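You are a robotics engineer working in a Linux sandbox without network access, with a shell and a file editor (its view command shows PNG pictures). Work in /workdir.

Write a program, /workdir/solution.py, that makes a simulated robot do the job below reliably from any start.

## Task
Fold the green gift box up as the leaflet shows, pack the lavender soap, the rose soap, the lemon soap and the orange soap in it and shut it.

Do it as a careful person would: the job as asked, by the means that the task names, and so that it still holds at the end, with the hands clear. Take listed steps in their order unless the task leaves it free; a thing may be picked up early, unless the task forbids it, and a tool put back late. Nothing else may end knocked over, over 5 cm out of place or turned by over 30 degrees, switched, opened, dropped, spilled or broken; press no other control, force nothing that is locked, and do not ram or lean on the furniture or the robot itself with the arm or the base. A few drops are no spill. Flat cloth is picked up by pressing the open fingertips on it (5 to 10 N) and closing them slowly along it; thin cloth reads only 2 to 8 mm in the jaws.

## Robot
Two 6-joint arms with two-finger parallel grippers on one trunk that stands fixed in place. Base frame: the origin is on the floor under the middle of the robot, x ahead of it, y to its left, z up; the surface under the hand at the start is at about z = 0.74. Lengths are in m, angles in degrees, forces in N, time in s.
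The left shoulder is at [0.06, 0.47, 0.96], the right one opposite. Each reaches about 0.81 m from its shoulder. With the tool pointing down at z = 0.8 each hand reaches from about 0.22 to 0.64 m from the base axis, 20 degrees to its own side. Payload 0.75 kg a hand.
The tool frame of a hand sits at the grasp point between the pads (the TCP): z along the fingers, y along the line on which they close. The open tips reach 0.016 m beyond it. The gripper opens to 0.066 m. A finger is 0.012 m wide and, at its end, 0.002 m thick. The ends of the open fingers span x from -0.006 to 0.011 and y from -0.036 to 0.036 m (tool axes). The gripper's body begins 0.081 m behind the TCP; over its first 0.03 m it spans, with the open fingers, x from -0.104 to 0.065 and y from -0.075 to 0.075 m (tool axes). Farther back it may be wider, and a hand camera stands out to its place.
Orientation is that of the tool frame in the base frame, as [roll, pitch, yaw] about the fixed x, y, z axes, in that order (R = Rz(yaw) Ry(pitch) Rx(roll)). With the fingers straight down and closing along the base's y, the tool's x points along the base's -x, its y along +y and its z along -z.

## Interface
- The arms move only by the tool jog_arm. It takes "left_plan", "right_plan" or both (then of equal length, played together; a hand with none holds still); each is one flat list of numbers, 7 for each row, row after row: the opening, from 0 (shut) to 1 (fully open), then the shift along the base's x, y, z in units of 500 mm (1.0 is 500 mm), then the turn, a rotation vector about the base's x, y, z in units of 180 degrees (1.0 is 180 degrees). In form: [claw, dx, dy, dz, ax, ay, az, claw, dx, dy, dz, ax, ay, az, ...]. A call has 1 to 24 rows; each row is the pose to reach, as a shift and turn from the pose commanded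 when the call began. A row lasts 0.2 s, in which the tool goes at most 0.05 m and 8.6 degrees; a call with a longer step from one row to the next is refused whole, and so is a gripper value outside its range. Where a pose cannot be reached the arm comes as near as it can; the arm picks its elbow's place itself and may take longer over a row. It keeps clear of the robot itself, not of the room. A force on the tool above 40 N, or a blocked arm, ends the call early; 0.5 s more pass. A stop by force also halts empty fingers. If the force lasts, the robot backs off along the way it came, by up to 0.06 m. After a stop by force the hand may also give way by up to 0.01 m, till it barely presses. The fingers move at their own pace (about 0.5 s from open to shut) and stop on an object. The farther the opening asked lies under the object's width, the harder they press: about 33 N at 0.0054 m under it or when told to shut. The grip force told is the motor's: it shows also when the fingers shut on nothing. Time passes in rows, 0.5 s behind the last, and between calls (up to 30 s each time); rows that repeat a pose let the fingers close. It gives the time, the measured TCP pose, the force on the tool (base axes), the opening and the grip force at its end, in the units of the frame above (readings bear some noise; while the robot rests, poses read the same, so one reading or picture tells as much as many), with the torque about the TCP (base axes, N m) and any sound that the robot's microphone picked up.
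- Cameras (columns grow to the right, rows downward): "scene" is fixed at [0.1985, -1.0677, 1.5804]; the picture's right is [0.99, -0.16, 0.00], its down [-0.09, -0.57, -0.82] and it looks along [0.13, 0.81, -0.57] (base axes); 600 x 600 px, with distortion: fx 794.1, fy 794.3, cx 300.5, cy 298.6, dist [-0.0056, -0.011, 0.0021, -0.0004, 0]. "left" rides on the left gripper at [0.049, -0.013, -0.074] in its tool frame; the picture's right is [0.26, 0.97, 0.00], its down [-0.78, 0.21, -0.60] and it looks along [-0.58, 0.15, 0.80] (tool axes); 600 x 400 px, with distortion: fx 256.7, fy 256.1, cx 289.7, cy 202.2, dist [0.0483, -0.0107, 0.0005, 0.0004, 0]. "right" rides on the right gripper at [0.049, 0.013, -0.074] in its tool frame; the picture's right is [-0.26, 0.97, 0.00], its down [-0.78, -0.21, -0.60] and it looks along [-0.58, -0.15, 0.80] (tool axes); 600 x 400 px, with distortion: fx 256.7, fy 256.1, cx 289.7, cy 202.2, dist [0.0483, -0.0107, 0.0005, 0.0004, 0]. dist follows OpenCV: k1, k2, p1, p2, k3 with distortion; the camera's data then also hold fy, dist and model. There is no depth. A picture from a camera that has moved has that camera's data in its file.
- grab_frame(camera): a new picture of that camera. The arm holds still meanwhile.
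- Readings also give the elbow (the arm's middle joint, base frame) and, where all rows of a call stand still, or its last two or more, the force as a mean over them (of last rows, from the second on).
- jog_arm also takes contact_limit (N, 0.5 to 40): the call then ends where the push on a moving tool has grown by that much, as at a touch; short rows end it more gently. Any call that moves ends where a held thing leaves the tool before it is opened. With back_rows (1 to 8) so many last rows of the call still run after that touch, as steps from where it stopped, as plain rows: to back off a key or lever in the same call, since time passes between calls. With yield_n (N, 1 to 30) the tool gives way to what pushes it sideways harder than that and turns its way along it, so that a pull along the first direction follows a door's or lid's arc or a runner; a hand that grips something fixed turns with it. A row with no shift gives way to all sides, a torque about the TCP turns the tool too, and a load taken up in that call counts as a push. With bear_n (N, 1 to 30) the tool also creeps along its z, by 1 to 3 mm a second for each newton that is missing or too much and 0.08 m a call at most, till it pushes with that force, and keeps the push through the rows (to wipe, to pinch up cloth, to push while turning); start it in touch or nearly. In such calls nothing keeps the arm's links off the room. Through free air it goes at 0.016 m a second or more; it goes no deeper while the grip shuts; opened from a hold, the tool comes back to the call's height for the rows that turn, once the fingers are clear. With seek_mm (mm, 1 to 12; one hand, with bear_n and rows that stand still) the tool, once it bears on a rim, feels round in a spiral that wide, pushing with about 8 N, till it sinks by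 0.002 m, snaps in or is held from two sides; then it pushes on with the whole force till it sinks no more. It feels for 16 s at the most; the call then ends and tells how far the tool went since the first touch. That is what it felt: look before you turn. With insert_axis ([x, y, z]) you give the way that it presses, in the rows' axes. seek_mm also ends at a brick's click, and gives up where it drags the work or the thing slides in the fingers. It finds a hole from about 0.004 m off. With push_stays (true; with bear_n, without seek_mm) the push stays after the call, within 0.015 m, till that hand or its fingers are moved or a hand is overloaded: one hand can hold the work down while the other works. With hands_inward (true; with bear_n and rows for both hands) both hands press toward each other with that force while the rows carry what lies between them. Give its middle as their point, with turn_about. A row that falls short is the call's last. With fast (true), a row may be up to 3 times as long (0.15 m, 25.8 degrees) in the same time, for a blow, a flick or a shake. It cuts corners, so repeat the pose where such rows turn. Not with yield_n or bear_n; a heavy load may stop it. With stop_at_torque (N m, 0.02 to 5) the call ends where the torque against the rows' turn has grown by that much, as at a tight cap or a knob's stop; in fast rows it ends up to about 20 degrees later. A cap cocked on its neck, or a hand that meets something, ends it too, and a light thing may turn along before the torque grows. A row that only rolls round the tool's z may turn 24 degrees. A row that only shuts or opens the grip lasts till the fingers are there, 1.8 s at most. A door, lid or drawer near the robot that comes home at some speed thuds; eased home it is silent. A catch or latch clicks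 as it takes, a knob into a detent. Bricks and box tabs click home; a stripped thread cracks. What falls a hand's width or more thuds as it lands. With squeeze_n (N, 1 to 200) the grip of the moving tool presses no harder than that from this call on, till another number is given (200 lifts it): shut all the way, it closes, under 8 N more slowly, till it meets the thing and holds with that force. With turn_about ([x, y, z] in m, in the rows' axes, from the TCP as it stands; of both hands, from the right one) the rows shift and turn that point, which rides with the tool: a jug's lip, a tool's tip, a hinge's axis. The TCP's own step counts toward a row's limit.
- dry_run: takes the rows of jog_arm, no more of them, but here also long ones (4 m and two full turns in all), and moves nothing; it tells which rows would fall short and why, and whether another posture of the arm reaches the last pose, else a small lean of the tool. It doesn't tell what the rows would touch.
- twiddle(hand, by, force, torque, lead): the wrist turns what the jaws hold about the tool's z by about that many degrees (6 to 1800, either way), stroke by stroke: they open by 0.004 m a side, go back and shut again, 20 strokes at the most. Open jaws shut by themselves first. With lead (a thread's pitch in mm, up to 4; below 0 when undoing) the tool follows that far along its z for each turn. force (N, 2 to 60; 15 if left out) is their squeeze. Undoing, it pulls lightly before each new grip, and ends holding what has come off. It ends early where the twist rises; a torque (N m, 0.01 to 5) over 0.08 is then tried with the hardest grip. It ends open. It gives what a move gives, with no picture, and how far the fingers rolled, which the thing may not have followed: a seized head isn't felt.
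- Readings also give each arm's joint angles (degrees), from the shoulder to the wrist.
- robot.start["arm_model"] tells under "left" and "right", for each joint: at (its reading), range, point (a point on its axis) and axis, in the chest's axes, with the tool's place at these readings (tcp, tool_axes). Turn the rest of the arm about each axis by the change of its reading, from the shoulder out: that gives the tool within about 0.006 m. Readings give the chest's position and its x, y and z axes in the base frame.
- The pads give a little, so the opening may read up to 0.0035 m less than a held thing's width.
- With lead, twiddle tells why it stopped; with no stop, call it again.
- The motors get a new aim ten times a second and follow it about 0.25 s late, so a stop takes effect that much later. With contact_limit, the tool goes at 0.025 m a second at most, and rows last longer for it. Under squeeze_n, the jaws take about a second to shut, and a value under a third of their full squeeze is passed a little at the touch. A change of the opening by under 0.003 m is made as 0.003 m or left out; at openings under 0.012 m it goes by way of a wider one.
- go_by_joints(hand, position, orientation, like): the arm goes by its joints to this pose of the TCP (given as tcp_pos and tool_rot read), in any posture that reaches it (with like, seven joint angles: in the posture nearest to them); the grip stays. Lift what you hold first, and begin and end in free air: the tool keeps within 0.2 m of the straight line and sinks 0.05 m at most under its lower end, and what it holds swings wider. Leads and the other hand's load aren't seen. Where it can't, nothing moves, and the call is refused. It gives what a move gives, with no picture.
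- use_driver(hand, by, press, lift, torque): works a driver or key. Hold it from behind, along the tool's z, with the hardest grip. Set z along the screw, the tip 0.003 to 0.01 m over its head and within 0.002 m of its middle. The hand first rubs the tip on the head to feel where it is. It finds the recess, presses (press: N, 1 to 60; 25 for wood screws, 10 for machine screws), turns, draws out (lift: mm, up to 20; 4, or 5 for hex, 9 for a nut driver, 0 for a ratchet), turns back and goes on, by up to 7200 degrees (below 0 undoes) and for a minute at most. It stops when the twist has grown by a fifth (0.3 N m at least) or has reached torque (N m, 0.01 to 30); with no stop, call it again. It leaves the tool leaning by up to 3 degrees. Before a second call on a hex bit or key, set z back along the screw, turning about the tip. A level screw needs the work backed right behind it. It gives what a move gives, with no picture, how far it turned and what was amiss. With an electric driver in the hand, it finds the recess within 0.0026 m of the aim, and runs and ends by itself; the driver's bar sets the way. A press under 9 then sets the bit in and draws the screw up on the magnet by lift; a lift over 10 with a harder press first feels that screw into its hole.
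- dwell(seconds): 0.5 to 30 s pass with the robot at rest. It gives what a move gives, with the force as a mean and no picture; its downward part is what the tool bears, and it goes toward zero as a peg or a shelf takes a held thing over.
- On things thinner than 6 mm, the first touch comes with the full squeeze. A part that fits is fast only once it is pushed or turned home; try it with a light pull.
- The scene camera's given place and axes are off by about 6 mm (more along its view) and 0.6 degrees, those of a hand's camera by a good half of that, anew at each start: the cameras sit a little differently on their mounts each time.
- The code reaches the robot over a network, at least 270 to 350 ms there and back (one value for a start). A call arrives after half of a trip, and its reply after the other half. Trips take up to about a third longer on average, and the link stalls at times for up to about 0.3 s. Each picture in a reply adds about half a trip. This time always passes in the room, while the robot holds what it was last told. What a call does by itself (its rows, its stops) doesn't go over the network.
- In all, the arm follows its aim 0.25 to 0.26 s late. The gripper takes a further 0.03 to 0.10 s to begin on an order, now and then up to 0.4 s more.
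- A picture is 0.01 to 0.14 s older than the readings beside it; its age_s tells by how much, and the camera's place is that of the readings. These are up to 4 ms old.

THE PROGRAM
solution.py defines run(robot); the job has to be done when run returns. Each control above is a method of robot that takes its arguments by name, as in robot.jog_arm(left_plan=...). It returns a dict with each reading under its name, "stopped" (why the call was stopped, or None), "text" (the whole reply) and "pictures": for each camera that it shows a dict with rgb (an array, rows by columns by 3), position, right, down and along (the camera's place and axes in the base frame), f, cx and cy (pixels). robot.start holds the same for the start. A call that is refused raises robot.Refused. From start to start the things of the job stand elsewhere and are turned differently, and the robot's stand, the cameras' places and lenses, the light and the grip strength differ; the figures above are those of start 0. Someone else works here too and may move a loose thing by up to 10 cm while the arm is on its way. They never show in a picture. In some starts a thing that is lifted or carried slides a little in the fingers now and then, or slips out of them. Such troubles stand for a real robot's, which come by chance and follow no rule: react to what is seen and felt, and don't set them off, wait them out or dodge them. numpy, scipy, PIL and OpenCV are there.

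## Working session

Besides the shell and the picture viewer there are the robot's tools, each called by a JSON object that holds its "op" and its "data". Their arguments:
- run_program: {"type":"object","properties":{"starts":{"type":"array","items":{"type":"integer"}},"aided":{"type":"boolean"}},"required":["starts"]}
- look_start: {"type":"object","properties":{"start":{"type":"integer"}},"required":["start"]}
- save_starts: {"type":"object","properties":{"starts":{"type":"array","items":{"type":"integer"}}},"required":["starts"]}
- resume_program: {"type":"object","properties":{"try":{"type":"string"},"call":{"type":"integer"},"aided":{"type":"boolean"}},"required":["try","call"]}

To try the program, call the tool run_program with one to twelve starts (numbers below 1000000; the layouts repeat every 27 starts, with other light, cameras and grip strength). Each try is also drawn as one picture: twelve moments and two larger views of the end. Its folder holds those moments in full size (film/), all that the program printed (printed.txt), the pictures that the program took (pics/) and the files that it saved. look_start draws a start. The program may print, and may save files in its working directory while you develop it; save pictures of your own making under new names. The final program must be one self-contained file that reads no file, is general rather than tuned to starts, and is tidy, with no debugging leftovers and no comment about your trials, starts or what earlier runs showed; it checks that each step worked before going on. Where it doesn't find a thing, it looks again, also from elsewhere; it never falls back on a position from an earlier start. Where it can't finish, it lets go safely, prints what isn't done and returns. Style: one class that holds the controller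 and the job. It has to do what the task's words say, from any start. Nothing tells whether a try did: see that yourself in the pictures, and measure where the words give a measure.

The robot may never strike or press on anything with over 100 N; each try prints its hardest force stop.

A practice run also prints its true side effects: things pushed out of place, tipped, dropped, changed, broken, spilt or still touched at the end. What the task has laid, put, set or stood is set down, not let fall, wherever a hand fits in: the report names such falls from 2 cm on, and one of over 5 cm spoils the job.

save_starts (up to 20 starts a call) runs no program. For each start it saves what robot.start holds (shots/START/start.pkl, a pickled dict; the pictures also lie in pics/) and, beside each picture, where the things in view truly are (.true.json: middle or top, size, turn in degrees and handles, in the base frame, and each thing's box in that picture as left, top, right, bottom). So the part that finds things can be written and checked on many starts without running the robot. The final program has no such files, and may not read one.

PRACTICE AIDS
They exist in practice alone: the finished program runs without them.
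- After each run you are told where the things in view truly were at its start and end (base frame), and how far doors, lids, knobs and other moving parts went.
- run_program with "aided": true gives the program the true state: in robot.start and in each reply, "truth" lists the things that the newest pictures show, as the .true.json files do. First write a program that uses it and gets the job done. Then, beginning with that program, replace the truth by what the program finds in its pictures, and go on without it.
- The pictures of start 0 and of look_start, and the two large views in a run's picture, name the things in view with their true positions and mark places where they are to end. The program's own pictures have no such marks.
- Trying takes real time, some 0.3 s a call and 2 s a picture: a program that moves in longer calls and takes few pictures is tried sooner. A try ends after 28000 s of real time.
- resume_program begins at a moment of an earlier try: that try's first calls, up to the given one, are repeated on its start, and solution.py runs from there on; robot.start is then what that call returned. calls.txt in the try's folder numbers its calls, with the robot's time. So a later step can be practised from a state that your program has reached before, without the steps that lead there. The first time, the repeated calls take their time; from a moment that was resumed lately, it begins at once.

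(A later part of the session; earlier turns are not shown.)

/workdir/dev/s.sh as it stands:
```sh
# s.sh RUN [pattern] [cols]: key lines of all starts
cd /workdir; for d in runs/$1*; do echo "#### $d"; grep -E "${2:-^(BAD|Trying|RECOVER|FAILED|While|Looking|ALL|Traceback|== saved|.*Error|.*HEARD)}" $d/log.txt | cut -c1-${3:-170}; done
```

{"op": "run_program", "data": {"starts": [9,1,110,114,116,118,119,121,123,126], "aided": true}}

```text
start 9: the program ran to its end; ended at 1424 s after 622 calls; force stops 0; side effects: none; picture: runs/063_start9/film.png
truly, at the start (base frame, m): green gift box middle [0.45, 0.244, 0.741], turned 3.0 degrees; lavender soap middle [0.323, 0.008, 0.749], turned 2.0 degrees; green gift box inside top [0.45, 0.245, 0.743], turned 3.0 degrees; rose soap middle [0.289, -0.096, 0.749], turned 158.0 degrees; lemon soap middle [0.449, -0.043, 0.749], turned -118.0 degrees; orange soap middle [0.428, -0.201, 0.749], turned -9.0 degrees; green gift box left front ear middle [0.345, 0.135, 0.741], turned to -0.0 degrees (shut 90.0, open 0.0); green gift box inner wall middle [0.459, 0.089, 0.741], turned to 0.0 degrees (shut 90.0, open 0.0); green gift box wall top middle [0.457, 0.116, 0.741], turned to -0.0 degrees (shut 90.0, open 0.0); green gift box left side middle [0.34, 0.238, 0.741], turned to 0.0 degrees (shut 90.0, open 0.0); green gift box front wall middle [0.456, 0.143, 0.741], turned to -0.0 degrees (shut 90.0, open 0.0); green gift box left back ear middle [0.334, 0.338, 0.741], turned to 0.0 degrees (shut 90.0, open 0.0); green gift box back wall middle [0.445, 0.344, 0.741], turned to -0.0 degrees (shut 90.0, open 0.0); green gift box right side middle [0.561, 0.25, 0.741], turned to 0.0 degrees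 (shut 90.0, open 0.0); green gift box right front ear middle [0.566, 0.148, 0.741], turned to -0.0 degrees (shut 90.0, open 0.0); green gift box left lid wing middle [0.339, 0.437, 0.741], turned to 0.0 degrees (shut 90.0, open 0.0)
truly, at the end (base frame, m): green gift box middle [0.354, -0.038, 0.741], turned 7.0 degrees; green gift box wall top middle [0.363, -0.111, 0.79], turned to 85.0 degrees (shut 90.0, open 0.0); green gift box left front ear middle [0.306, -0.118, 0.766], turned to 89.6 degrees (shut 90.0, open 0.0); green gift box lid flap middle [0.362, -0.103, 0.77], turned to 87.1 degrees (shut 90.0, open 0.0); green gift box front wall middle [0.364, -0.114, 0.766], turned to 89.4 degrees (shut 90.0, open 0.0); green gift box inner wall middle [0.363, -0.107, 0.766], turned to 94.1 degrees (shut 90.0, open 0.0); green gift box lid middle [0.353, -0.031, 0.789], turned to 92.6 degrees (shut 90.0, open 0.0); green gift box left lid wing middle [0.274, -0.044, 0.771], turned to 96.2 degrees (shut 90.0, open 0.0); green gift box left side middle [0.268, -0.049, 0.766], turned to 89.6 degrees (shut 90.0, open 0.0); green gift box right side middle [0.44, -0.027, 0.766], turned to 89.5 degrees (shut 90.0, open 0.0); green gift box back wall middle [0.344, 0.039, 0.766], turned to 87.4 degrees (shut 90.0, open 0.0); leaflet middle [0.732, 0.225, 0.873], turned -93.0 degrees
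truly, parts that move: green gift box left front ear turns from 90 (shut) to 0 (open) degrees: -0 at the start, -10.3 to 142.5 on the way, 89.6 at the end; green gift box inner wall turns from 90 (shut) to 0 (open) degrees: 0 at the start, -1.1 to 111.8 on the way, 94.1 at the end; green gift box wall top turns from 90 (shut) to 0 (open) degrees: -0 at the start, -0.1 to 94.1 on the way, 85 at the end; green gift box left side turns from 90 (shut) to 0 (open) degrees: 0 at the start, 0 to 139.5 on the way, 89.6 at the end; green gift box front wall turns from 90 (shut) to 0 (open) degrees: -0 at the start, -0 to 92.4 on the way, 89.4 at the end; green gift box left back ear turns from 90 (shut) to 0 (open) degrees: 0 at the start, -10.3 to 147.7 on the way, 89.4 at the end; green gift box back wall turns from 90 (shut) to 0 (open) degrees: -0 at the start, -1 to 91.5 on the way, 87.4 at the end; green gift box right side turns from 90 (shut) to 0 (open) degrees: 0 at the start, 0 to 138.2 on the way, 89.5 at the end

start 1: the program ran to its end; ended at 2220 s after 1056 calls; force stops 1, the hardest at 40 N; side effects: none; picture: runs/063_start1/film.png
truly, at the start (base frame, m): green gift box middle [0.327, 0.172, 0.741], turned 20.0 degrees; lavender soap middle [0.333, -0.214, 0.749], turned 130.0 degrees; green gift box inside top [0.327, 0.174, 0.743], turned 20.0 degrees; rose soap middle [0.499, -0.278, 0.749], turned 152.0 degrees; lemon soap middle [0.481, -0.097, 0.749], turned -103.0 degrees; orange soap middle [0.588, -0.169, 0.749], turned -87.0 degrees; green gift box front wall middle [0.362, 0.078, 0.741], turned to -0.0 degrees (shut 90.0, open 0.0); green gift box left side middle [0.223, 0.134, 0.741], turned to 0.0 degrees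 (shut 90.0, open 0.0); green gift box wall top middle [0.372, 0.052, 0.741], turned to -0.0 degrees (shut 90.0, open 0.0); green gift box left front ear middle [0.259, 0.038, 0.741], turned to -0.0 degrees (shut 90.0, open 0.0); green gift box inner wall middle [0.381, 0.027, 0.741], turned to -0.0 degrees (shut 90.0, open 0.0); green gift box back wall middle [0.292, 0.267, 0.741], turned to -0.0 degrees (shut 90.0, open 0.0); green gift box right side middle [0.431, 0.211, 0.741], turned to 0.0 degrees (shut 90.0, open 0.0); green gift box right front ear middle [0.466, 0.115, 0.741], turned to -0.0 degrees (shut 90.0, open 0.0); green gift box left back ear middle [0.189, 0.228, 0.741], turned to 0.0 degrees (shut 90.0, open 0.0); green gift box right back ear middle [0.396, 0.305, 0.741], turned to 0.0 degrees (shut 90.0, open 0.0)
truly, at the end (base frame, m): green gift box middle [0.365, -0.042, 0.741], turned 6.0 degrees; green gift box lid flap middle [0.372, -0.106, 0.793], turned to 91.7 degrees (shut 90.0, open 0.0); green gift box wall top middle [0.373, -0.115, 0.79], turned to 89.6 degrees (shut 90.0, open 0.0); green gift box lid middle [0.365, -0.034, 0.801], turned to 84.2 degrees (shut 90.0, open 0.0); green gift box front wall middle [0.374, -0.119, 0.766], turned to 89.4 degrees (shut 90.0, open 0.0); green gift box left lid wing middle [0.286, -0.048, 0.784], turned to 99.0 degrees (shut 90.0, open 0.0); green gift box left side middle [0.28, -0.052, 0.766], turned to 91.1 degrees (shut 90.0, open 0.0); green gift box right side middle [0.451, -0.033, 0.766], turned to 90.1 degrees (shut 90.0, open 0.0); green gift box back wall middle [0.357, 0.035, 0.766], turned to 86.6 degrees (shut 90.0, open 0.0); leaflet middle [0.684, 0.132, 0.873], turned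 -103.0 degrees
truly, parts that move: green gift box front wall turns from 90 (shut) to 0 (open) degrees: -0 at the start, -0 to 93.7 on the way, 89.4 at the end; green gift box left side turns from 90 (shut) to 0 (open) degrees: 0 at the start, 0 to 135.2 on the way, 91.1 at the end; green gift box wall top turns from 90 (shut) to 0 (open) degrees: -0 at the start, -0.1 to 98.5 on the way, 89.6 at the end; green gift box left front ear turns from 90 (shut) to 0 (open) degrees: -0 at the start, -1.7 to 140.9 on the way, 89.6 at the end; green gift box inner wall turns from 90 (shut) to 0 (open) degrees: -0 at the start, -0.1 to 110.8 on the way, 89.6 at the end; green gift box back wall turns from 90 (shut) to 0 (open) degrees: -0 at the start, -1 to 91.6 on the way, 86.6 at the end; green gift box right side turns from 90 (shut) to 0 (open) degrees: 0 at the start, 0 to 138.6 on the way, 90.1 at the end; green gift box right front ear turns from 90 (shut) to 0 (open) degrees: -0 at the start, -8.5 to 144.9 on the way, 89.6 at the end

start 110: the program ran to its end; ended at 1354 s after 608 calls; force stops 0; side effects: none; picture: runs/063_start110/film.png
truly, at the start (base frame, m): green gift box middle [0.422, 0.197, 0.741], turned 19.0 degrees; lavender soap middle [0.315, -0.248, 0.749], turned -19.0 degrees; green gift box inside top [0.421, 0.198, 0.743], turned 19.0 degrees; rose soap middle [0.321, -0.101, 0.749], turned 124.0 degrees; lemon soap middle [0.496, -0.046, 0.749], turned 34.0 degrees; orange soap middle [0.431, -0.212, 0.749], turned 75.0 degrees; green gift box back wall middle [0.388, 0.292, 0.741], turned to -0.0 degrees (shut 90.0, open 0.0); green gift box right side middle [0.526, 0.233, 0.741], turned to 0.0 degrees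 (shut 90.0, open 0.0); green gift box right back ear middle [0.493, 0.328, 0.741], turned to 0.0 degrees (shut 90.0, open 0.0); green gift box front wall middle [0.455, 0.102, 0.741], turned to -0.0 degrees (shut 90.0, open 0.0); green gift box left side middle [0.317, 0.16, 0.741], turned to 0.0 degrees (shut 90.0, open 0.0); green gift box left back ear middle [0.284, 0.255, 0.741], turned to 0.0 degrees (shut 90.0, open 0.0); green gift box wall top middle [0.464, 0.076, 0.741], turned to -0.0 degrees (shut 90.0, open 0.0); green gift box right front ear middle [0.56, 0.137, 0.741], turned to -0.0 degrees (shut 90.0, open 0.0); green gift box lid middle [0.357, 0.382, 0.741], turned to 0.0 degrees (shut 90.0, open 0.0); green gift box left front ear middle [0.351, 0.064, 0.741], turned to -0.0 degrees (shut 90.0, open 0.0)
truly, at the end (base frame, m): green gift box middle [0.359, -0.031, 0.741], turned 7.0 degrees; green gift box wall top middle [0.369, -0.104, 0.79], turned to 87.0 degrees (shut 90.0, open 0.0); green gift box front wall middle [0.369, -0.107, 0.766], turned to 89.4 degrees (shut 90.0, open 0.0); green gift box inner wall middle [0.368, -0.1, 0.766], turned to 92.1 degrees (shut 90.0, open 0.0); green gift box lid flap middle [0.368, -0.096, 0.767], turned to 86.2 degrees (shut 90.0, open 0.0); green gift box lid middle [0.358, -0.024, 0.788], turned to 93.5 degrees (shut 90.0, open 0.0); green gift box left lid wing middle [0.279, -0.037, 0.77], turned to 93.7 degrees (shut 90.0, open 0.0); green gift box left side middle [0.274, -0.042, 0.766], turned to 91.0 degrees (shut 90.0, open 0.0); green gift box right side middle [0.445, -0.02, 0.766], turned to 89.5 degrees (shut 90.0, open 0.0); green gift box back wall middle [0.349, 0.046, 0.766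], turned to 87.5 degrees (shut 90.0, open 0.0); leaflet middle [0.679, 0.156, 0.873], turned -88.0 degrees
truly, parts that move: green gift box back wall turns from 90 (shut) to 0 (open) degrees: -0 at the start, -1 to 91.6 on the way, 87.5 at the end; green gift box right side turns from 90 (shut) to 0 (open) degrees: 0 at the start, 0 to 137.5 on the way, 89.5 at the end; green gift box right back ear turns from 90 (shut) to 0 (open) degrees: 0 at the start, -6.2 to 150.2 on the way, 89.4 at the end; green gift box front wall turns from 90 (shut) to 0 (open) degrees: -0 at the start, -0 to 92.7 on the way, 89.4 at the end; green gift box left side turns from 90 (shut) to 0 (open) degrees: 0 at the start, 0 to 135.1 on the way, 91 at the end; green gift box left back ear turns from 90 (shut) to 0 (open) degrees: 0 at the start, -1.7 to 148.9 on the way, 89.5 at the end; green gift box wall top turns from 90 (shut) to 0 (open) degrees: -0 at the start, -0.4 to 97.7 on the way, 87 at the end; green gift box right front ear turns from 90 (shut) to 0 (open) degrees: -0 at the start, -6.2 to 143.1 on the way, 89.6 at the end

start 114: the program ran to its end; ended at 1645 s after 765 calls; force stops 0; side effects: none; picture: runs/063_start114/film.png
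truly, at the start (base frame, m): green gift box middle [0.349, 0.046, 0.741], turned 38.0 degrees; lavender soap middle [0.301, -0.197, 0.749], turned 104.0 degrees; green gift box inside top [0.348, 0.047, 0.743], turned 38.0 degrees; rose soap middle [0.305, -0.28, 0.749], turned -36.0 degrees; lemon soap middle [0.445, -0.238, 0.749], turned -160.0 degrees; orange soap middle [0.426, -0.342, 0.749], turned -18.0 degrees; green gift box left side middle [0.262, -0.023, 0.741], turned to 0.0 degrees (shut 90.0, open 0.0); green gift box left back ear middle [0.2, 0.056, 0.741], turned to 0.0 degrees (shut 90.0, open 0.0); green gift box back wall middle [0.287, 0.125, 0.741], turned to -0.0 degrees (shut 90.0, open 0.0); green gift box left front ear middle [0.326, -0.103, 0.741], turned to -0.0 degrees (shut 90.0, open 0.0); green gift box front wall middle [0.412, -0.033, 0.741], turned to -0.0 degrees (shut 90.0, open 0.0); green gift box wall top middle [0.429, -0.055, 0.741], turned to -0.0 degrees (shut 90.0, open 0.0); green gift box right side middle [0.436, 0.115, 0.741], turned to 0.0 degrees (shut 90.0, open 0.0); green gift box inner wall middle [0.445, -0.076, 0.741], turned to 0.0 degrees (shut 90.0, open 0.0); green gift box left lid wing middle [0.147, 0.14, 0.741], turned to 0.0 degrees (shut 90.0, open 0.0); green gift box lid middle [0.227, 0.2, 0.741], turned to -0.0 degrees (shut 90.0, open 0.0)
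truly, at the end (base frame, m): green gift box middle [0.365, -0.033, 0.741], turned 8.0 degrees; green gift box wall top middle [0.375, -0.106, 0.79], turned to 82.3 degrees (shut 90.0, open 0.0); green gift box front wall middle [0.375, -0.109, 0.766], turned to 89.5 degrees (shut 90.0, open 0.0); green gift box inner wall middle [0.374, -0.102, 0.767], turned to 96.7 degrees (shut 90.0, open 0.0); green gift box lid flap middle [0.374, -0.097, 0.767], turned to 86.2 degrees (shut 90.0, open 0.0); green gift box lid middle [0.364, -0.026, 0.788], turned to 93.5 degrees (shut 90.0, open 0.0); green gift box left lid wing middle [0.284, -0.039, 0.77], turned to 93.6 degrees (shut 90.0, open 0.0); green gift box left side middle [0.28, -0.044, 0.766], turned to 90.3 degrees (shut 90.0, open 0.0); green gift box right side middle [0.451, -0.021, 0.766], turned to 90.2 degrees (shut 90.0, open 0.0); green gift box back wall middle [0.355, 0.044, 0.766], turned to 87.5 degrees (shut 90.0, open 0.0); leaflet middle [0.643, -0.04, 0.873], turned -76.0 degrees
truly, parts that move: green gift box left side turns from 90 (shut) to 0 (open) degrees: 0 at the start, 0 to 137.2 on the way, 90.3 at the end; green gift box left back ear turns from 90 (shut) to 0 (open) degrees: 0 at the start, -5.5 to 154.4 on the way, 90.3 at the end; green gift box back wall turns from 90 (shut) to 0 (open) degrees: -0 at the start, -0.3 to 91.2 on the way, 87.5 at the end; green gift box left front ear turns from 90 (shut) to 0 (open) degrees: -0 at the start, -5.5 to 143.4 on the way, 89.6 at the end; green gift box front wall turns from 90 (shut) to 0 (open) degrees: -0 at the start, -0 to 92.9 on the way, 89.5 at the end; green gift box wall top turns from 90 (shut) to 0 (open) degrees: -0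 at the start, -0.5 to 95 on the way, 82.3 at the end; green gift box right side turns from 90 (shut) to 0 (open) degrees: 0 at the start, 0 to 137.2 on the way, 90.2 at the end; green gift box inner wall turns from 90 (shut) to 0 (open) degrees: 0 at the start, -0.5 to 125.1 on the way, 96.7 at the end

start 116: the program ran to its end; ended at 1335 s after 594 calls; force stops 0; side effects: none; picture: runs/063_start116/film.png
truly, at the start (base frame, m): green gift box middle [0.382, 0.132, 0.741], turned 34.0 degrees; lavender soap middle [0.357, -0.21, 0.749], turned 30.0 degrees; green gift box inside top [0.381, 0.134, 0.743], turned 34.0 degrees; rose soap middle [0.268, -0.091, 0.749], turned -81.0 degrees; lemon soap middle [0.35, -0.103, 0.749], turned -60.0 degrees; orange soap middle [0.52, -0.073, 0.749], turned -91.0 degrees; green gift box left side middle [0.29, 0.071, 0.741], turned to 0.0 degrees (shut 90.0, open 0.0); green gift box back wall middle [0.326, 0.216, 0.741], turned to -0.0 degrees (shut 90.0, open 0.0); green gift box left back ear middle [0.235, 0.155, 0.741], turned to 0.0 degrees (shut 90.0, open 0.0); green gift box front wall middle [0.438, 0.048, 0.741], turned to -0.0 degrees (shut 90.0, open 0.0); green gift box left front ear middle [0.347, -0.014, 0.741], turned to -0.0 degrees (shut 90.0, open 0.0); green gift box wall top middle [0.453, 0.025, 0.741], turned to -0.0 degrees (shut 90.0, open 0.0); green gift box right side middle [0.474, 0.193, 0.741], turned to 0.0 degrees (shut 90.0, open 0.0); green gift box inner wall middle [0.468, 0.003, 0.741], turned to 0.0 degrees (shut 90.0, open 0.0); green gift box right back ear middle [0.419, 0.277, 0.741], turned to 0.0 degrees (shut 90.0, open 0.0); green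 gift box right front ear middle [0.531, 0.108, 0.741], turned to -0.0 degrees (shut 90.0, open 0.0)
truly, at the end (base frame, m): green gift box middle [0.362, -0.046, 0.741], turned 6.0 degrees; green gift box inside top [0.362, -0.045, 0.743], turned 6.0 degrees; green gift box wall top middle [0.37, -0.119, 0.79], turned to 83.6 degrees (shut 90.0, open 0.0); green gift box front wall middle [0.37, -0.123, 0.766], turned to 89.4 degrees (shut 90.0, open 0.0); green gift box inner wall middle [0.37, -0.116, 0.767], turned to 95.5 degrees (shut 90.0, open 0.0); green gift box lid flap middle [0.369, -0.111, 0.767], turned to 85.9 degrees (shut 90.0, open 0.0); green gift box lid middle [0.361, -0.039, 0.788], turned to 93.8 degrees (shut 90.0, open 0.0); green gift box left lid wing middle [0.282, -0.051, 0.77], turned to 94.5 degrees (shut 90.0, open 0.0); green gift box left side middle [0.276, -0.056, 0.766], turned to 89.6 degrees (shut 90.0, open 0.0); green gift box right side middle [0.448, -0.037, 0.766], turned to 89.6 degrees (shut 90.0, open 0.0); green gift box back wall middle [0.354, 0.031, 0.766], turned to 87.5 degrees (shut 90.0, open 0.0)
truly, parts that move: green gift box left side turns from 90 (shut) to 0 (open) degrees: 0 at the start, 0 to 140.1 on the way, 89.6 at the end; green gift box back wall turns from 90 (shut) to 0 (open) degrees: -0 at the start, -1.1 to 91.5 on the way, 87.5 at the end; green gift box left back ear turns from 90 (shut) to 0 (open) degrees: 0 at the start, -11.7 to 150.6 on the way, 89.4 at the end; green gift box front wall turns from 90 (shut) to 0 (open) degrees: -0 at the start, -0 to 91.8 on the way, 89.4 at the end; green gift box left front ear turns from 90 (shut) to 0 (open) degrees: -0 at the start, -11.7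 to 144.4 on the way, 89.6 at the end; green gift box wall top turns from 90 (shut) to 0 (open) degrees: -0 at the start, -0.1 to 94.1 on the way, 83.6 at the end; green gift box right side turns from 90 (shut) to 0 (open) degrees: 0 at the start, 0 to 138.7 on the way, 89.6 at the end; green gift box inner wall turns from 90 (shut) to 0 (open) degrees: 0 at the start, 0 to 115.3 on the way, 95.5 at the end

start 118: the program ran to its end; ended at 1396 s after 622 calls; force stops 0; side effects: none; picture: runs/063_start118/film.png
truly, at the start (base frame, m): green gift box middle [0.328, 0.134, 0.741], turned 17.0 degrees; lavender soap middle [0.506, -0.202, 0.749], turned 87.0 degrees; green gift box inside top [0.328, 0.136, 0.743], turned 17.0 degrees; rose soap middle [0.447, -0.109, 0.749], turned 4.0 degrees; lemon soap middle [0.379, -0.24, 0.749], turned 135.0 degrees; orange soap middle [0.32, -0.107, 0.749], turned 136.0 degrees; green gift box left side middle [0.222, 0.102, 0.741], turned to 0.0 degrees (shut 90.0, open 0.0); green gift box front wall middle [0.357, 0.038, 0.741], turned to -0.0 degrees (shut 90.0, open 0.0); green gift box left front ear middle [0.252, 0.004, 0.741], turned to -0.0 degrees (shut 90.0, open 0.0); green gift box wall top middle [0.365, 0.011, 0.741], turned to -0.0 degrees (shut 90.0, open 0.0); green gift box inner wall middle [0.373, -0.014, 0.741], turned to 0.0 degrees (shut 90.0, open 0.0); green gift box left back ear middle [0.193, 0.198, 0.741], turned to 0.0 degrees (shut 90.0, open 0.0); green gift box back wall middle [0.299, 0.231, 0.741], turned to -0.0 degrees (shut 90.0, open 0.0); green gift box right side middle [0.434, 0.166, 0.741], turned to 0.0 degrees (shut 90.0, open 0.0); green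 gift box right front ear middle [0.464, 0.068, 0.741], turned to -0.0 degrees (shut 90.0, open 0.0); green gift box right back ear middle [0.405, 0.262, 0.741], turned to 0.0 degrees (shut 90.0, open 0.0)
truly, at the end (base frame, m): green gift box middle [0.364, -0.039, 0.741], turned 8.0 degrees; green gift box wall top middle [0.373, -0.112, 0.79], turned to 83.6 degrees (shut 90.0, open 0.0); green gift box lid flap middle [0.372, -0.104, 0.769], turned to 86.8 degrees (shut 90.0, open 0.0); green gift box front wall middle [0.374, -0.116, 0.766], turned to 89.4 degrees (shut 90.0, open 0.0); green gift box inner wall middle [0.373, -0.109, 0.767], turned to 95.5 degrees (shut 90.0, open 0.0); green gift box lid middle [0.363, -0.032, 0.789], turned to 92.8 degrees (shut 90.0, open 0.0); green gift box left lid wing middle [0.283, -0.046, 0.771], turned to 93.0 degrees (shut 90.0, open 0.0); green gift box left side middle [0.278, -0.051, 0.766], turned to 89.2 degrees (shut 90.0, open 0.0); green gift box right side middle [0.45, -0.028, 0.766], turned to 89.2 degrees (shut 90.0, open 0.0); green gift box back wall middle [0.353, 0.038, 0.766], turned to 87.4 degrees (shut 90.0, open 0.0)
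truly, parts that move: green gift box left side turns from 90 (shut) to 0 (open) degrees: 0 at the start, 0 to 141.6 on the way, 89.2 at the end; green gift box front wall turns from 90 (shut) to 0 (open) degrees: -0 at the start, -0 to 91.7 on the way, 89.4 at the end; green gift box left front ear turns from 90 (shut) to 0 (open) degrees: -0 at the start, -14.8 to 142.1 on the way, 89.6 at the end; green gift box wall top turns from 90 (shut) to 0 (open) degrees: -0 at the start, -0.1 to 94.1 on the way, 83.6 at the end; green gift box inner wall turns from 90 (shut) to 0 (open) degrees: 0 at the start, -0.1 to 111.4 on the way, 95.5 at the end; green gift box left back ear turns from 90 (shut) to 0 (open) degrees: 0 at the start, -14.8 to 146.6 on the way, 90.1 at the end; green gift box back wall turns from 90 (shut) to 0 (open) degrees: -0 at the start, -1 to 91.5 on the way, 87.4 at the end; green gift box right side turns from 90 (shut) to 0 (open) degrees: 0 at the start, 0 to 138.4 on the way, 89.2 at the end

start 119: the program ran to its end; ended at 1319 s after 585 calls; force stops 0; side effects: none; picture: runs/063_start119/film.png
truly, at the start (base frame, m): green gift box middle [0.364, 0.113, 0.741], turned 29.0 degrees; lavender soap middle [0.396, -0.253, 0.749], turned 30.0 degrees; green gift box inside top [0.364, 0.114, 0.743], turned 29.0 degrees; rose soap middle [0.315, -0.375, 0.749], turned -179.0 degrees; lemon soap middle [0.493, -0.221, 0.749], turned 35.0 degrees; green gift box left front ear middle [0.317, -0.03, 0.741], turned to -0.0 degrees (shut 90.0, open 0.0); green gift box left side middle [0.267, 0.059, 0.741], turned to 0.0 degrees (shut 90.0, open 0.0); green gift box front wall middle [0.413, 0.024, 0.741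], turned to -0.0 degrees (shut 90.0, open 0.0); green gift box wall top middle [0.426, 0.0, 0.741], turned to -0.0 degrees (shut 90.0, open 0.0); green gift box inner wall middle [0.439, -0.023, 0.741], turned to 0.0 degrees (shut 90.0, open 0.0); green gift box left back ear middle [0.219, 0.147, 0.741], turned to 0.0 degrees (shut 90.0, open 0.0); green gift box back wall middle [0.316, 0.201, 0.741], turned to -0.0 degrees (shut 90.0, open 0.0); green gift box right front ear middle [0.511, 0.076, 0.741], turned to -0.0 degrees (shut 90.0, open 0.0); green gift box right side middle [0.461, 0.166, 0.741], turned to 0.0 degrees (shut 90.0, open 0.0); green gift box left lid wing middle [0.181, 0.239, 0.741], turned to 0.0 degrees (shut 90.0, open 0.0); green gift box right back ear middle [0.413, 0.254, 0.741], turned to 0.0 degrees (shut 90.0, open 0.0)
truly, at the end (base frame, m): green gift box middle [0.361, -0.037, 0.741], turned 8.0 degrees; green gift box wall top middle [0.372, -0.109, 0.79], turned to 84.3 degrees (shut 90.0, open 0.0); green gift box lid flap middle [0.371, -0.101, 0.769], turned to 86.7 degrees (shut 90.0, open 0.0); green gift box front wall middle [0.372, -0.113, 0.766], turned to 89.4 degrees (shut 90.0, open 0.0); green gift box inner wall middle [0.371, -0.106, 0.767], turned to 94.8 degrees (shut 90.0, open 0.0); green gift box lid middle [0.36, -0.03, 0.789], turned to 93.0 degrees (shut 90.0, open 0.0); green gift box left lid wing middle [0.281, -0.044, 0.771], turned to 94.8 degrees (shut 90.0, open 0.0); green gift box left side middle [0.276, -0.049, 0.766], turned to 89.6 degrees (shut 90.0, open 0.0); green gift box right side middle [0.447, -0.024, 0.766], turned to 89.5 degrees (shut 90.0, open 0.0); green gift box back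 wall middle [0.35, 0.04, 0.766], turned to 87.4 degrees (shut 90.0, open 0.0)
truly, parts that move: green gift box left front ear turns from 90 (shut) to 0 (open) degrees: -0 at the start, -10.1 to 142.7 on the way, 89.6 at the end; green gift box left side turns from 90 (shut) to 0 (open) degrees: 0 at the start, 0 to 139.4 on the way, 89.6 at the end; green gift box front wall turns from 90 (shut) to 0 (open) degrees: -0 at the start, -0 to 92.2 on the way, 89.4 at the end; green gift box wall top turns from 90 (shut) to 0 (open) degrees: -0 at the start, -0.1 to 94.1 on the way, 84.3 at the end; green gift box inner wall turns from 90 (shut) to 0 (open) degrees: 0 at the start, 0 to 112.3 on the way, 94.8 at the end; green gift box left back ear turns from 90 (shut) to 0 (open) degrees: 0 at the start, -10.1 to 147.8 on the way, 90.1 at the end; green gift box back wall turns from 90 (shut) to 0 (open) degrees: -0 at the start, -1 to 91.6 on the way, 87.4 at the end; green gift box right front ear turns from 90 (shut) to 0 (open) degrees: -0 at the start, -7.1 to 145 on the way, 89.6 at the end

start 121: the program ran to its end; ended at 1365 s after 616 calls; force stops 0; side effects: none; picture: runs/063_start121/film.png
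truly, at the start (base frame, m): green gift box middle [0.327, 0.121, 0.741], turned 9.0 degrees; lavender soap middle [0.442, -0.195, 0.749], turned -93.0 degrees; green gift box inside top [0.326, 0.123, 0.743], turned 9.0 degrees; rose soap middle [0.434, -0.124, 0.749], turned 5.0 degrees; lemon soap middle [0.342, -0.164, 0.749], turned 74.0 degrees; orange soap middle [0.606, -0.077, 0.749], turned 145.0 degrees; green gift box front wall middle [0.342, 0.021, 0.741], turned to -0.0 degrees (shut 90.0, open 0.0); green gift box wall top middle [0.346, -0.006, 0.741], turned to -0.0 degrees (shut 90.0, open 0.0); green gift box left side middle [0.217, 0.104, 0.741], turned to 0.0 degrees (shut 90.0, open 0.0); green gift box right side middle [0.436, 0.138, 0.741], turned to 0.0 degrees (shut 90.0, open 0.0); green gift box inner wall middle [0.351, -0.032, 0.741], turned to 0.0 degrees (shut 90.0, open 0.0); green gift box back wall middle [0.311, 0.22, 0.741], turned to -0.0 degrees (shut 90.0, open 0.0); green gift box left front ear middle [0.233, 0.003, 0.741], turned to -0.0 degrees (shut 90.0, open 0.0); green gift box right front ear middle [0.452, 0.037, 0.741], turned to -0.0 degrees (shut 90.0, open 0.0); green gift box left back ear middle [0.202, 0.203, 0.741], turned to 0.0 degrees (shut 90.0, open 0.0); green gift box right back ear middle [0.42, 0.237, 0.741], turned to 0.0 degrees (shut 90.0, open 0.0)
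truly, at the end (base frame, m): green gift box middle [0.356, -0.028, 0.741], turned 9.0 degrees; green gift box wall top middle [0.368, -0.1, 0.79], turned to 79.0 degrees (shut 90.0, open 0.0); green gift box lid flap middle [0.366, -0.092, 0.77], turned to 87.2 degrees (shut 90.0, open 0.0); green gift box front wall middle [0.368, -0.104, 0.766], turned to 89.5 degrees (shut 90.0, open 0.0); green gift box inner wall middle [0.367, -0.097, 0.767], turned to 100.0 degrees (shut 90.0, open 0.0); green gift box lid middle [0.355, -0.021, 0.79], turned to 92.4 degrees (shut 90.0, open 0.0); green gift box left lid wing middle [0.276, -0.036, 0.771], turned to 92.9 degrees (shut 90.0, open 0.0); green gift box left side middle [0.271, -0.041, 0.766], turned to 89.2 degrees (shut 90.0, open 0.0); green gift box right side middle [0.442, -0.014, 0.766], turned to 89.6 degrees (shut 90.0, open 0.0); green gift box back wall middle [0.344, 0.049, 0.766], turned to 87.4 degrees (shut 90.0, open 0.0); leaflet middle [0.706, 0.268, 0.873], turned -108.0 degrees
truly, parts that move: green gift box front wall turns from 90 (shut) to 0 (open) degrees: -0 at the start, -0 to 92 on the way, 89.5 at the end; green gift box wall top turns from 90 (shut) to 0 (open) degrees: -0 at the start, -0 to 94.2 on the way, 79 at the end; green gift box left side turns from 90 (shut) to 0 (open) degrees: 0 at the start, 0 to 140.5 on the way, 89.2 at the end; green gift box right side turns from 90 (shut) to 0 (open) degrees: 0 at the start, 0 to 138.9 on the way, 89.6 at the end; green gift box inner wall turns from 90 (shut) to 0 (open) degrees: 0 at the start, -1.2 to 112.7 on the way, 100 at the end; green gift box back wall turns from 90 (shut) to 0 (open) degrees: -0 at the start, -1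 to 90.6 on the way, 87.4 at the end; green gift box left front ear turns from 90 (shut) to 0 (open) degrees: -0 at the start, -12.4 to 142 on the way, 89.6 at the end; green gift box right front ear turns from 90 (shut) to 0 (open) degrees: -0 at the start, -9.1 to 144.4 on the way, 89.6 at the end

start 123: the program ran to its end; ended at 1520 s after 731 calls; force stops 0; side effects: wr bar lavender was dropped, not set down; lavender soap was let fall 6 cm into its place; picture: runs/063_start123/film.png
truly, at the start (base frame, m): green gift box middle [0.29, 0.143, 0.741], turned -9.0 degrees; lavender soap middle [0.385, -0.17, 0.749], turned -40.0 degrees; green gift box inside top [0.291, 0.145, 0.743], turned -9.0 degrees; rose soap middle [0.386, -0.099, 0.749], turned 177.0 degrees; lemon soap middle [0.484, -0.033, 0.749], turned -113.0 degrees; orange soap middle [0.499, -0.203, 0.749], turned -103.0 degrees; green gift box right side middle [0.4, 0.126, 0.741], turned to 0.0 degrees (shut 90.0, open 0.0); green gift box front wall middle [0.274, 0.044, 0.741], turned to -0.0 degrees (shut 90.0, open 0.0); green gift box right front ear middle [0.383, 0.024, 0.741], turned to -0.0 degrees (shut 90.0, open 0.0); green gift box wall top middle [0.27, 0.017, 0.741], turned to -0.0 degrees (shut 90.0, open 0.0); green gift box inner wall middle [0.265, -0.01, 0.741], turned to 0.0 degrees (shut 90.0, open 0.0); green gift box back wall middle [0.307, 0.243, 0.741], turned to -0.0 degrees (shut 90.0, open 0.0); green gift box right back ear middle [0.416, 0.224, 0.741], turned to 0.0 degrees (shut 90.0, open 0.0); green gift box left side middle [0.181, 0.161, 0.741], turned to 0.0 degrees (shut 90.0, open 0.0); green gift box left front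 ear middle [0.165, 0.06, 0.741], turned to -0.0 degrees (shut 90.0, open 0.0); green gift box left back ear middle [0.198, 0.26, 0.741], turned to 0.0 degrees (shut 90.0, open 0.0)
truly, at the end (base frame, m): green gift box middle [0.361, -0.031, 0.741], turned 8.0 degrees; green gift box inside top [0.361, -0.029, 0.743], turned 8.0 degrees; green gift box wall top middle [0.372, -0.104, 0.79], turned to 85.1 degrees (shut 90.0, open 0.0); green gift box front wall middle [0.373, -0.107, 0.766], turned to 89.4 degrees (shut 90.0, open 0.0); green gift box lid flap middle [0.371, -0.096, 0.768], turned to 86.5 degrees (shut 90.0, open 0.0); green gift box inner wall middle [0.372, -0.1, 0.766], turned to 94.1 degrees (shut 90.0, open 0.0); green gift box lid middle [0.36, -0.024, 0.789], turned to 93.1 degrees (shut 90.0, open 0.0); green gift box left lid wing middle [0.281, -0.039, 0.77], turned to 95.6 degrees (shut 90.0, open 0.0); green gift box left side middle [0.276, -0.044, 0.766], turned to 89.7 degrees (shut 90.0, open 0.0); green gift box right side middle [0.447, -0.019, 0.766], turned to 90.9 degrees (shut 90.0, open 0.0); green gift box back wall middle [0.35, 0.046, 0.766], turned to 87.5 degrees (shut 90.0, open 0.0)
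truly, parts that move: green gift box right side turns from 90 (shut) to 0 (open) degrees: 0 at the start, 0 to 138.4 on the way, 90.9 at the end; green gift box front wall turns from 90 (shut) to 0 (open) degrees: -0 at the start, -0 to 92.3 on the way, 89.4 at the end; green gift box right front ear turns from 90 (shut) to 0 (open) degrees: -0 at the start, -8 to 144.6 on the way, 89.6 at the end; green gift box wall top turns from 90 (shut) to 0 (open) degrees: -0 at the start, -0.6 to 94.2 on the way, 85.1 at the end; green gift box inner wall turns from 90 (shut) to 0 (open) degrees: 0 at the start, -0.5 to 112.5 on the way, 94.1 at the end; green gift box back wall turns from 90 (shut) to 0 (open) degrees: -0 at the start, -0.9 to 91.6 on the way, 87.5 at the end; green gift box right back ear turns from 90 (shut) to 0 (open) degrees: 0 at the start, -8 to 151 on the way, 89.5 at the end; green gift box left side turns from 90 (shut) to 0 (open) degrees: 0 at the start, 0 to 140.9 on the way, 89.7 at the end

start 126: the program ran to its end; ended at 1524 s after 706 calls; force stops 0; side effects: none; picture: runs/063_start126/film.png
truly, at the start (base frame, m): green gift box middle [0.453, 0.118, 0.741], turned 9.0 degrees; lavender soap middle [0.537, -0.115, 0.749], turned -98.0 degrees; green gift box inside top [0.452, 0.119, 0.743], turned 9.0 degrees; rose soap middle [0.299, -0.122, 0.749], turned -92.0 degrees; lemon soap middle [0.615, -0.182, 0.749], turned 141.0 degrees; orange soap middle [0.419, -0.221, 0.749], turned 44.0 degrees; green gift box left side middle [0.343, 0.1, 0.741], turned to 0.0 degrees (shut 90.0, open 0.0); green gift box left back ear middle [0.327, 0.199, 0.741], turned to 0.0 degrees (shut 90.0, open 0.0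); green gift box left front ear middle [0.36, -0.001, 0.741], turned to -0.0 degrees (shut 90.0, open 0.0); green gift box back wall middle [0.436, 0.217, 0.741], turned to -0.0 degrees (shut 90.0, open 0.0); green gift box front wall middle [0.469, 0.018, 0.741], turned to -0.0 degrees (shut 90.0, open 0.0); green gift box left lid wing middle [0.321, 0.298, 0.741], turned to 0.0 degrees (shut 90.0, open 0.0); green gift box wall top middle [0.473, -0.009, 0.741], turned to -0.0 degrees (shut 90.0, open 0.0); green gift box lid middle [0.421, 0.311, 0.741], turned to 0.0 degrees (shut 90.0, open 0.0); green gift box inner wall middle [0.478, -0.036, 0.741], turned to 0.0 degrees (shut 90.0, open 0.0); green gift box right side middle [0.562, 0.135, 0.741], turned to 0.0 degrees (shut 90.0, open 0.0)
truly, at the end (base frame, m): green gift box middle [0.366, -0.027, 0.741], turned 8.0 degrees; green gift box wall top middle [0.376, -0.1, 0.79], turned to 85.3 degrees (shut 90.0, open 0.0); green gift box front wall middle [0.376, -0.103, 0.766], turned to 89.4 degrees (shut 90.0, open 0.0); green gift box inner wall middle [0.375, -0.096, 0.766], turned to 93.8 degrees (shut 90.0, open 0.0); green gift box lid flap middle [0.375, -0.092, 0.766], turned to 85.6 degrees (shut 90.0, open 0.0); green gift box lid middle [0.365, -0.02, 0.787], turned to 94.1 degrees (shut 90.0, open 0.0); green gift box left lid wing middle [0.286, -0.034, 0.769], turned to 97.0 degrees (shut 90.0, open 0.0); green gift box left side middle [0.28, -0.039, 0.766], turned to 90.6 degrees (shut 90.0, open 0.0); green gift box right side middle [0.451, -0.015, 0.766], turned to 90.4 degrees (shut 90.0, open 0.0); green gift box back wall middle [0.355, 0.05, 0.766], turned to 87.5 degrees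 (shut 90.0, open 0.0)
truly, parts that move: green gift box left side turns from 90 (shut) to 0 (open) degrees: 0 at the start, 0 to 139.9 on the way, 90.6 at the end; green gift box left back ear turns from 90 (shut) to 0 (open) degrees: 0 at the start, -11.2 to 150.2 on the way, 89.5 at the end; green gift box left front ear turns from 90 (shut) to 0 (open) degrees: -0 at the start, -11.2 to 142.3 on the way, 89.6 at the end; green gift box back wall turns from 90 (shut) to 0 (open) degrees: -0 at the start, -1 to 91.6 on the way, 87.5 at the end; green gift box front wall turns from 90 (shut) to 0 (open) degrees: -0 at the start, -0 to 92.2 on the way, 89.4 at the end; green gift box left lid wing turns from 90 (shut) to 0 (open) degrees: 0 at the start, 0 to 161.5 on the way, 97 at the end; green gift box wall top turns from 90 (shut) to 0 (open) degrees: -0 at the start, -0.2 to 94.1 on the way, 85.3 at the end; green gift box lid turns from 90 (shut) to 0 (open) degrees: 0 at the start, -0.5 to 94.1 on the way, 94.1 at the end
```

```bash
cd /workdir; sh dev/s.sh 063 '^(BAD|Trying|FAILED|While|ALL|Traceback|.*Error|.*STOP.*force)' 130; awk '/^== 17 /,0' runs/063_start1/log.txt | cut -c1-130 | grep -v soaps | sed -n '8,30p'
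```

```text
#### runs/063_start1
Trying to fold the front wall up: the finger does not get under the inner wall
Trying to fold the front wall up: the finger does not get under the inner wall
Trying to fold the front wall up: the finger does not get under the inner wall
Trying to fold the front wall up: the finger does not get under the inner wall
Trying to fold the front wall up: the finger does not get under the inner wall
Trying to fold the front wall up: the finger does not get under the inner wall
   STOP row 5 (left hand): the force on the tool passed its limit at 40  F ['-2,6,7', '-1,-2,3']
Trying to fold the front wall up: stopped in row 5 (left hand): the force on the tool passed its limit at 40 N (the readings are f
Trying to fold the inner wall down: the inner wall is not down
Trying to fold the inner wall down: the inner wall is not down
Trying to fold the inner wall down: the inner wall is not down
Trying to shut the lid: the flap does not go in
ALL DONE
#### runs/063_start110
Trying to fold the front wall up: the finger does not get under the inner wall
ALL DONE
#### runs/063_start114
Trying to lay the soaps aside: stopped in row 3 (right hand): the held thing left the tool; the commanded pose is now the measured
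Trying to fold the front wall up: the finger does not get under the inner wall
Trying to fold the front wall up: the finger does not get under the inner wall
Trying to fold the front wall up: the finger does not get under the inner wall
Trying to fold the inner wall down: the inner wall is not down
ALL DONE
#### runs/063_start116
BAD 63 lr 362,-42,6 err 0,4,0 mis .06/.06/.37/.54/.44 bw=86/88 l=92/94 lf=86/86 lbe=84/89 llw=95/94 rbe=84/89 rlw=102/100 
ALL DONE
#### runs/063_start118
Trying to fold the left side up: the left side does not come off the table
BAD 66 lr 356,-35,8 err -8,4,0 mis .07/.07/.35/.50/.41 bw=86/87 l=90/93 lf=86/87 lbe=84/90 llw=97/93 rbe=84/89 rlw=104/101 
ALL DONE
#### runs/063_start119
BAD 63 lr 361,-29,10 err -1,7,1 mis .06/.06/.36/.37/.41 bw=86/87 l=91/93 lf=86/87 lbe=84/90 llw=99/95 rbe=84/89 rlw=105/102 
ALL DONE
#### runs/063_start121
Trying to fold the left side up: the left side does not come off the table
ALL DONE
#### runs/063_start123
Trying to fold the left side up: the left side does not come off the table
Trying to fold the front wall up: the finger does not get under the inner wall
Trying to fold the front wall up: the finger does not get under the inner wall
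Trying to pack the soaps: the lavender soap is not between the fingers
Trying to pack the soaps: a row fell short
While letting go: a row fell short
While letting go: a row fell short
While letting go: a row fell short
While letting go: a row fell short
BAD 74 lr 364,-32,8 err 2,-1,0 mis .07/.07/.47/.51/.44 bw=85/88 l=91/93 lf=86/86 lbe=85/90 llw=97/96 rbe=87/90 rlw=103/101 
ALL DONE
#### runs/063_start126
Trying to fold the left side up: the left side does not come off the table
Trying to fold the front wall up: the finger does not get under the inner wall
Trying to fold the front wall up: the finger does not get under the inner wall
BAD 73 lr 362,-31,7 err -4,-4,0 mis .07/.07/.34/.34/.45 bw=85/88 l=91/94 lf=70/86 lbe=85/90 llw=96/97 rbe=84/89 rlw=105/102 
ALL DONE
#### runs/063_start9
Trying to lay the soaps aside: the rose soap is not between the fingers
ALL DONE
   (90,62,42) L 43,72 lag 3,2,0 d 0,7,1 l=57 
   (60,48) R -68,118 lag -1,1,2 d 0,3,1  
   (63,55) R -70,107 lag 0,1,2 d 0,3,1 l=61 
   (64,85) R -66,95 lag 2,-1,1 d 0,5,1 bw=87 l=68 lf=75 
   (64,112) R -57,93 lag 2,-2,2 d 0,6,1 bw=84 l=71 lf=89 
   (70,112) R -60,79 lag 2,-2,2 d 1,7,1 l=76 lf=90 
   (76,110) R -62,67 lag 3,-1,5 d 1,8,1 l=79 
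   (80,105) R -62,64 lag 4,2,12 d 1,8,1  
Trying to shut the lid: the flap does not go in
RECOVER t 2198.7 1281:shut
   home 0,0,2 [-0.1, -0.2, -0.1, -0.1, 0.3, 0.1] -1,-2,0 [-0.0, -0.2, 0.3, -0.4, -0.0, 0.4]
LOOK 117 lr 365,-47,6 err 0,-5,0 mis .05/.06/.47/.51/.48 bw=85/87 l=86/84 lf=86/92 lbe=86/89 llw=100/99 rbe=85/89 rlw=104/103 
== saved 18 t 2220.1 real 2754
ALL DONE
```

```bash
cd /workdir; awk '/^== 16 /,/^== saved 17/' runs/063_start123/log.txt | cut -c1-170 | head -30; grep -h -B3 -A3 "left the tool" runs/063_start123/log.txt | cut -c1-150 | head -40
```

```text
== 16 pack the soaps
   soap lav 382,-349,0(1,-2,0)
   ('soap',0.0) R -23,-318,4 lag 0,0,-2 d 0,1,0 b=0 
Trying to pack the soaps: the lavender soap is not between the fingers
RECOVER t 1307.7 956:pack_soaps|947:pack|893:pick_up
   home 0,0,2 [0.1, -0.2, -0.1, -0.2, -0.0, -0.1] 0,-1,-1 [-0.1, 0.1, 0.2, -0.1, -0.4, 0.0]
LOOK 64 lr 361,-33,8 err 1,-2,0 mis .04/.04 bw=41/41 lf=65/66 lbe=88/87 llw=97/96 rbe=87/89 rlw=104/102 
   soaps lav unseen true 357,-265,749,-2,0 ros 465,-350,1(4,-4,1) lem 543,-348,-1(1,-4,-1) ora 300,-350,0(-1,-3,-1)
LOOK 65 lr 361,-33,8 err 1,-2,0 mis .03 bw=41/41 lf=65/66 lbe=88/87 llw=98/96 rbe=87/89 rlw=104/102 
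   soaps lav unseen true 357,-265,749,-2,0 ros 465,-352,-1(4,-6,-1) lem 544,-348,0(2,-4,0) ora 303,-350,0(2,-3,-1)
   soaps lav 356,-267,-2(-1,-2,0) ros 461,-349,0(0,-3,0) lem 543,-346,1(1,-2,1) ora 302,-350,1(1,-3,0)
   soap lav 357,-268,-2(0,-3,0)
   ('soap',39.4) R -36,-234,4 lag 0,0,-2 d -1,2,0  
LOOK 66 r 361,-33,8 err 1,-2,0 mis .03 bw=41/41 lf=65/66 lbe=88/87 llw=98/96 rbe=87/89 rlw=104/102 
   SHORT right hand out of reach, approached as far as the arm can: row 7 (row 7: the arm would meet the other arm; short by 0.01 m and 0.0 degrees)
Trying to pack the soaps: a row fell short
RECOVER t 1346.8 956:pack_soaps|950:pack|899:put_down|280:go
   SHORT right hand out of reach, approached as far as the arm can: row 1 (row 1: the arm would meet the other arm; short by 0.019 m and 2.0 degrees)
While letting go: a row fell short
   SHORT left hand out of reach, approached as far as the arm can: row 1 (row 1: the arm would meet the other arm; short by 0.004 m and 1.0 degrees)
While letting go: a row fell short
   SHORT right hand out of reach, approached as far as the arm can: row 1 (row 1: the arm would meet the other arm; short by 0.025 m and 2.0 degrees)
While letting go: a row fell short
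   SHORT right hand out of reach, approached as far as the arm can: row 1 (row 1: the arm would meet the other arm; short by 0.033 m and 2.0 degrees)
While letting go: a row fell short
   home 0,0,0 [0.0, 0.0, 0.0, 0.0, 0.0, 0.0] 0,0,0 [0.0, 0.0, 0.0, 0.0, 0.0, 0.0]
LOOK 67 lr 362,-33,8 err 1,-2,0 mis .04/.04 bw=41/41 lf=65/66 lbe=88/87 llw=97/96 rbe=88/89 rlw=104/102 
   soaps lav 393,-2,7(4,3,-1) ros 465,-352,3(4,-6,3) lem 544,-348,-1(2,-4,-1) ora 302,-350,1(1,-3,0)
   soap ros 462,-349,0(1,-3,0)
   ('soap',39.4) R 55,-326,4 lag -1,2,-2 d -1,2,0  
   closed L 3,24,32 lag 3,3,-2 d 0,1,0 rbe=84 lbe=84 rs=92 ls=92 iw=14 rfe=89 wt=26 fw=51 lfe=89 
   (42.2,0.8) R -38,25 lag 1,1,3 d 2,1,1 rbe=86 iw=62 wt=69 fw=90 
   (36.5,1.4) R -31,19 lag 1,-1,1 d 2,2,1 lbe=86 iw=73 
   STOP row 2 (right hand): the held thing left the tool; the commanded  F ['-3,2,4', '-5,-6,1']
   (28.3,4.0) R -25,18 lag 4,-2,4 d 2,3,1 rbe=89 iw=85 
   STOP row 1 (right hand): the held thing left the tool; the commanded  F ['-1,2,4', '-10,-10,1']
   (22.3,0.7) R -19,9 lag 1,-2,-4 d 4,6,2 rbe=92 iw=101 
   (15.6,0.5) R -14,7 lag 0,-1,-6 d 4,6,2 iw=109 
   (8.2,33.1) R -10,13 lag -2,2,-2 d 3,6,2 iw=112 b=2 
```

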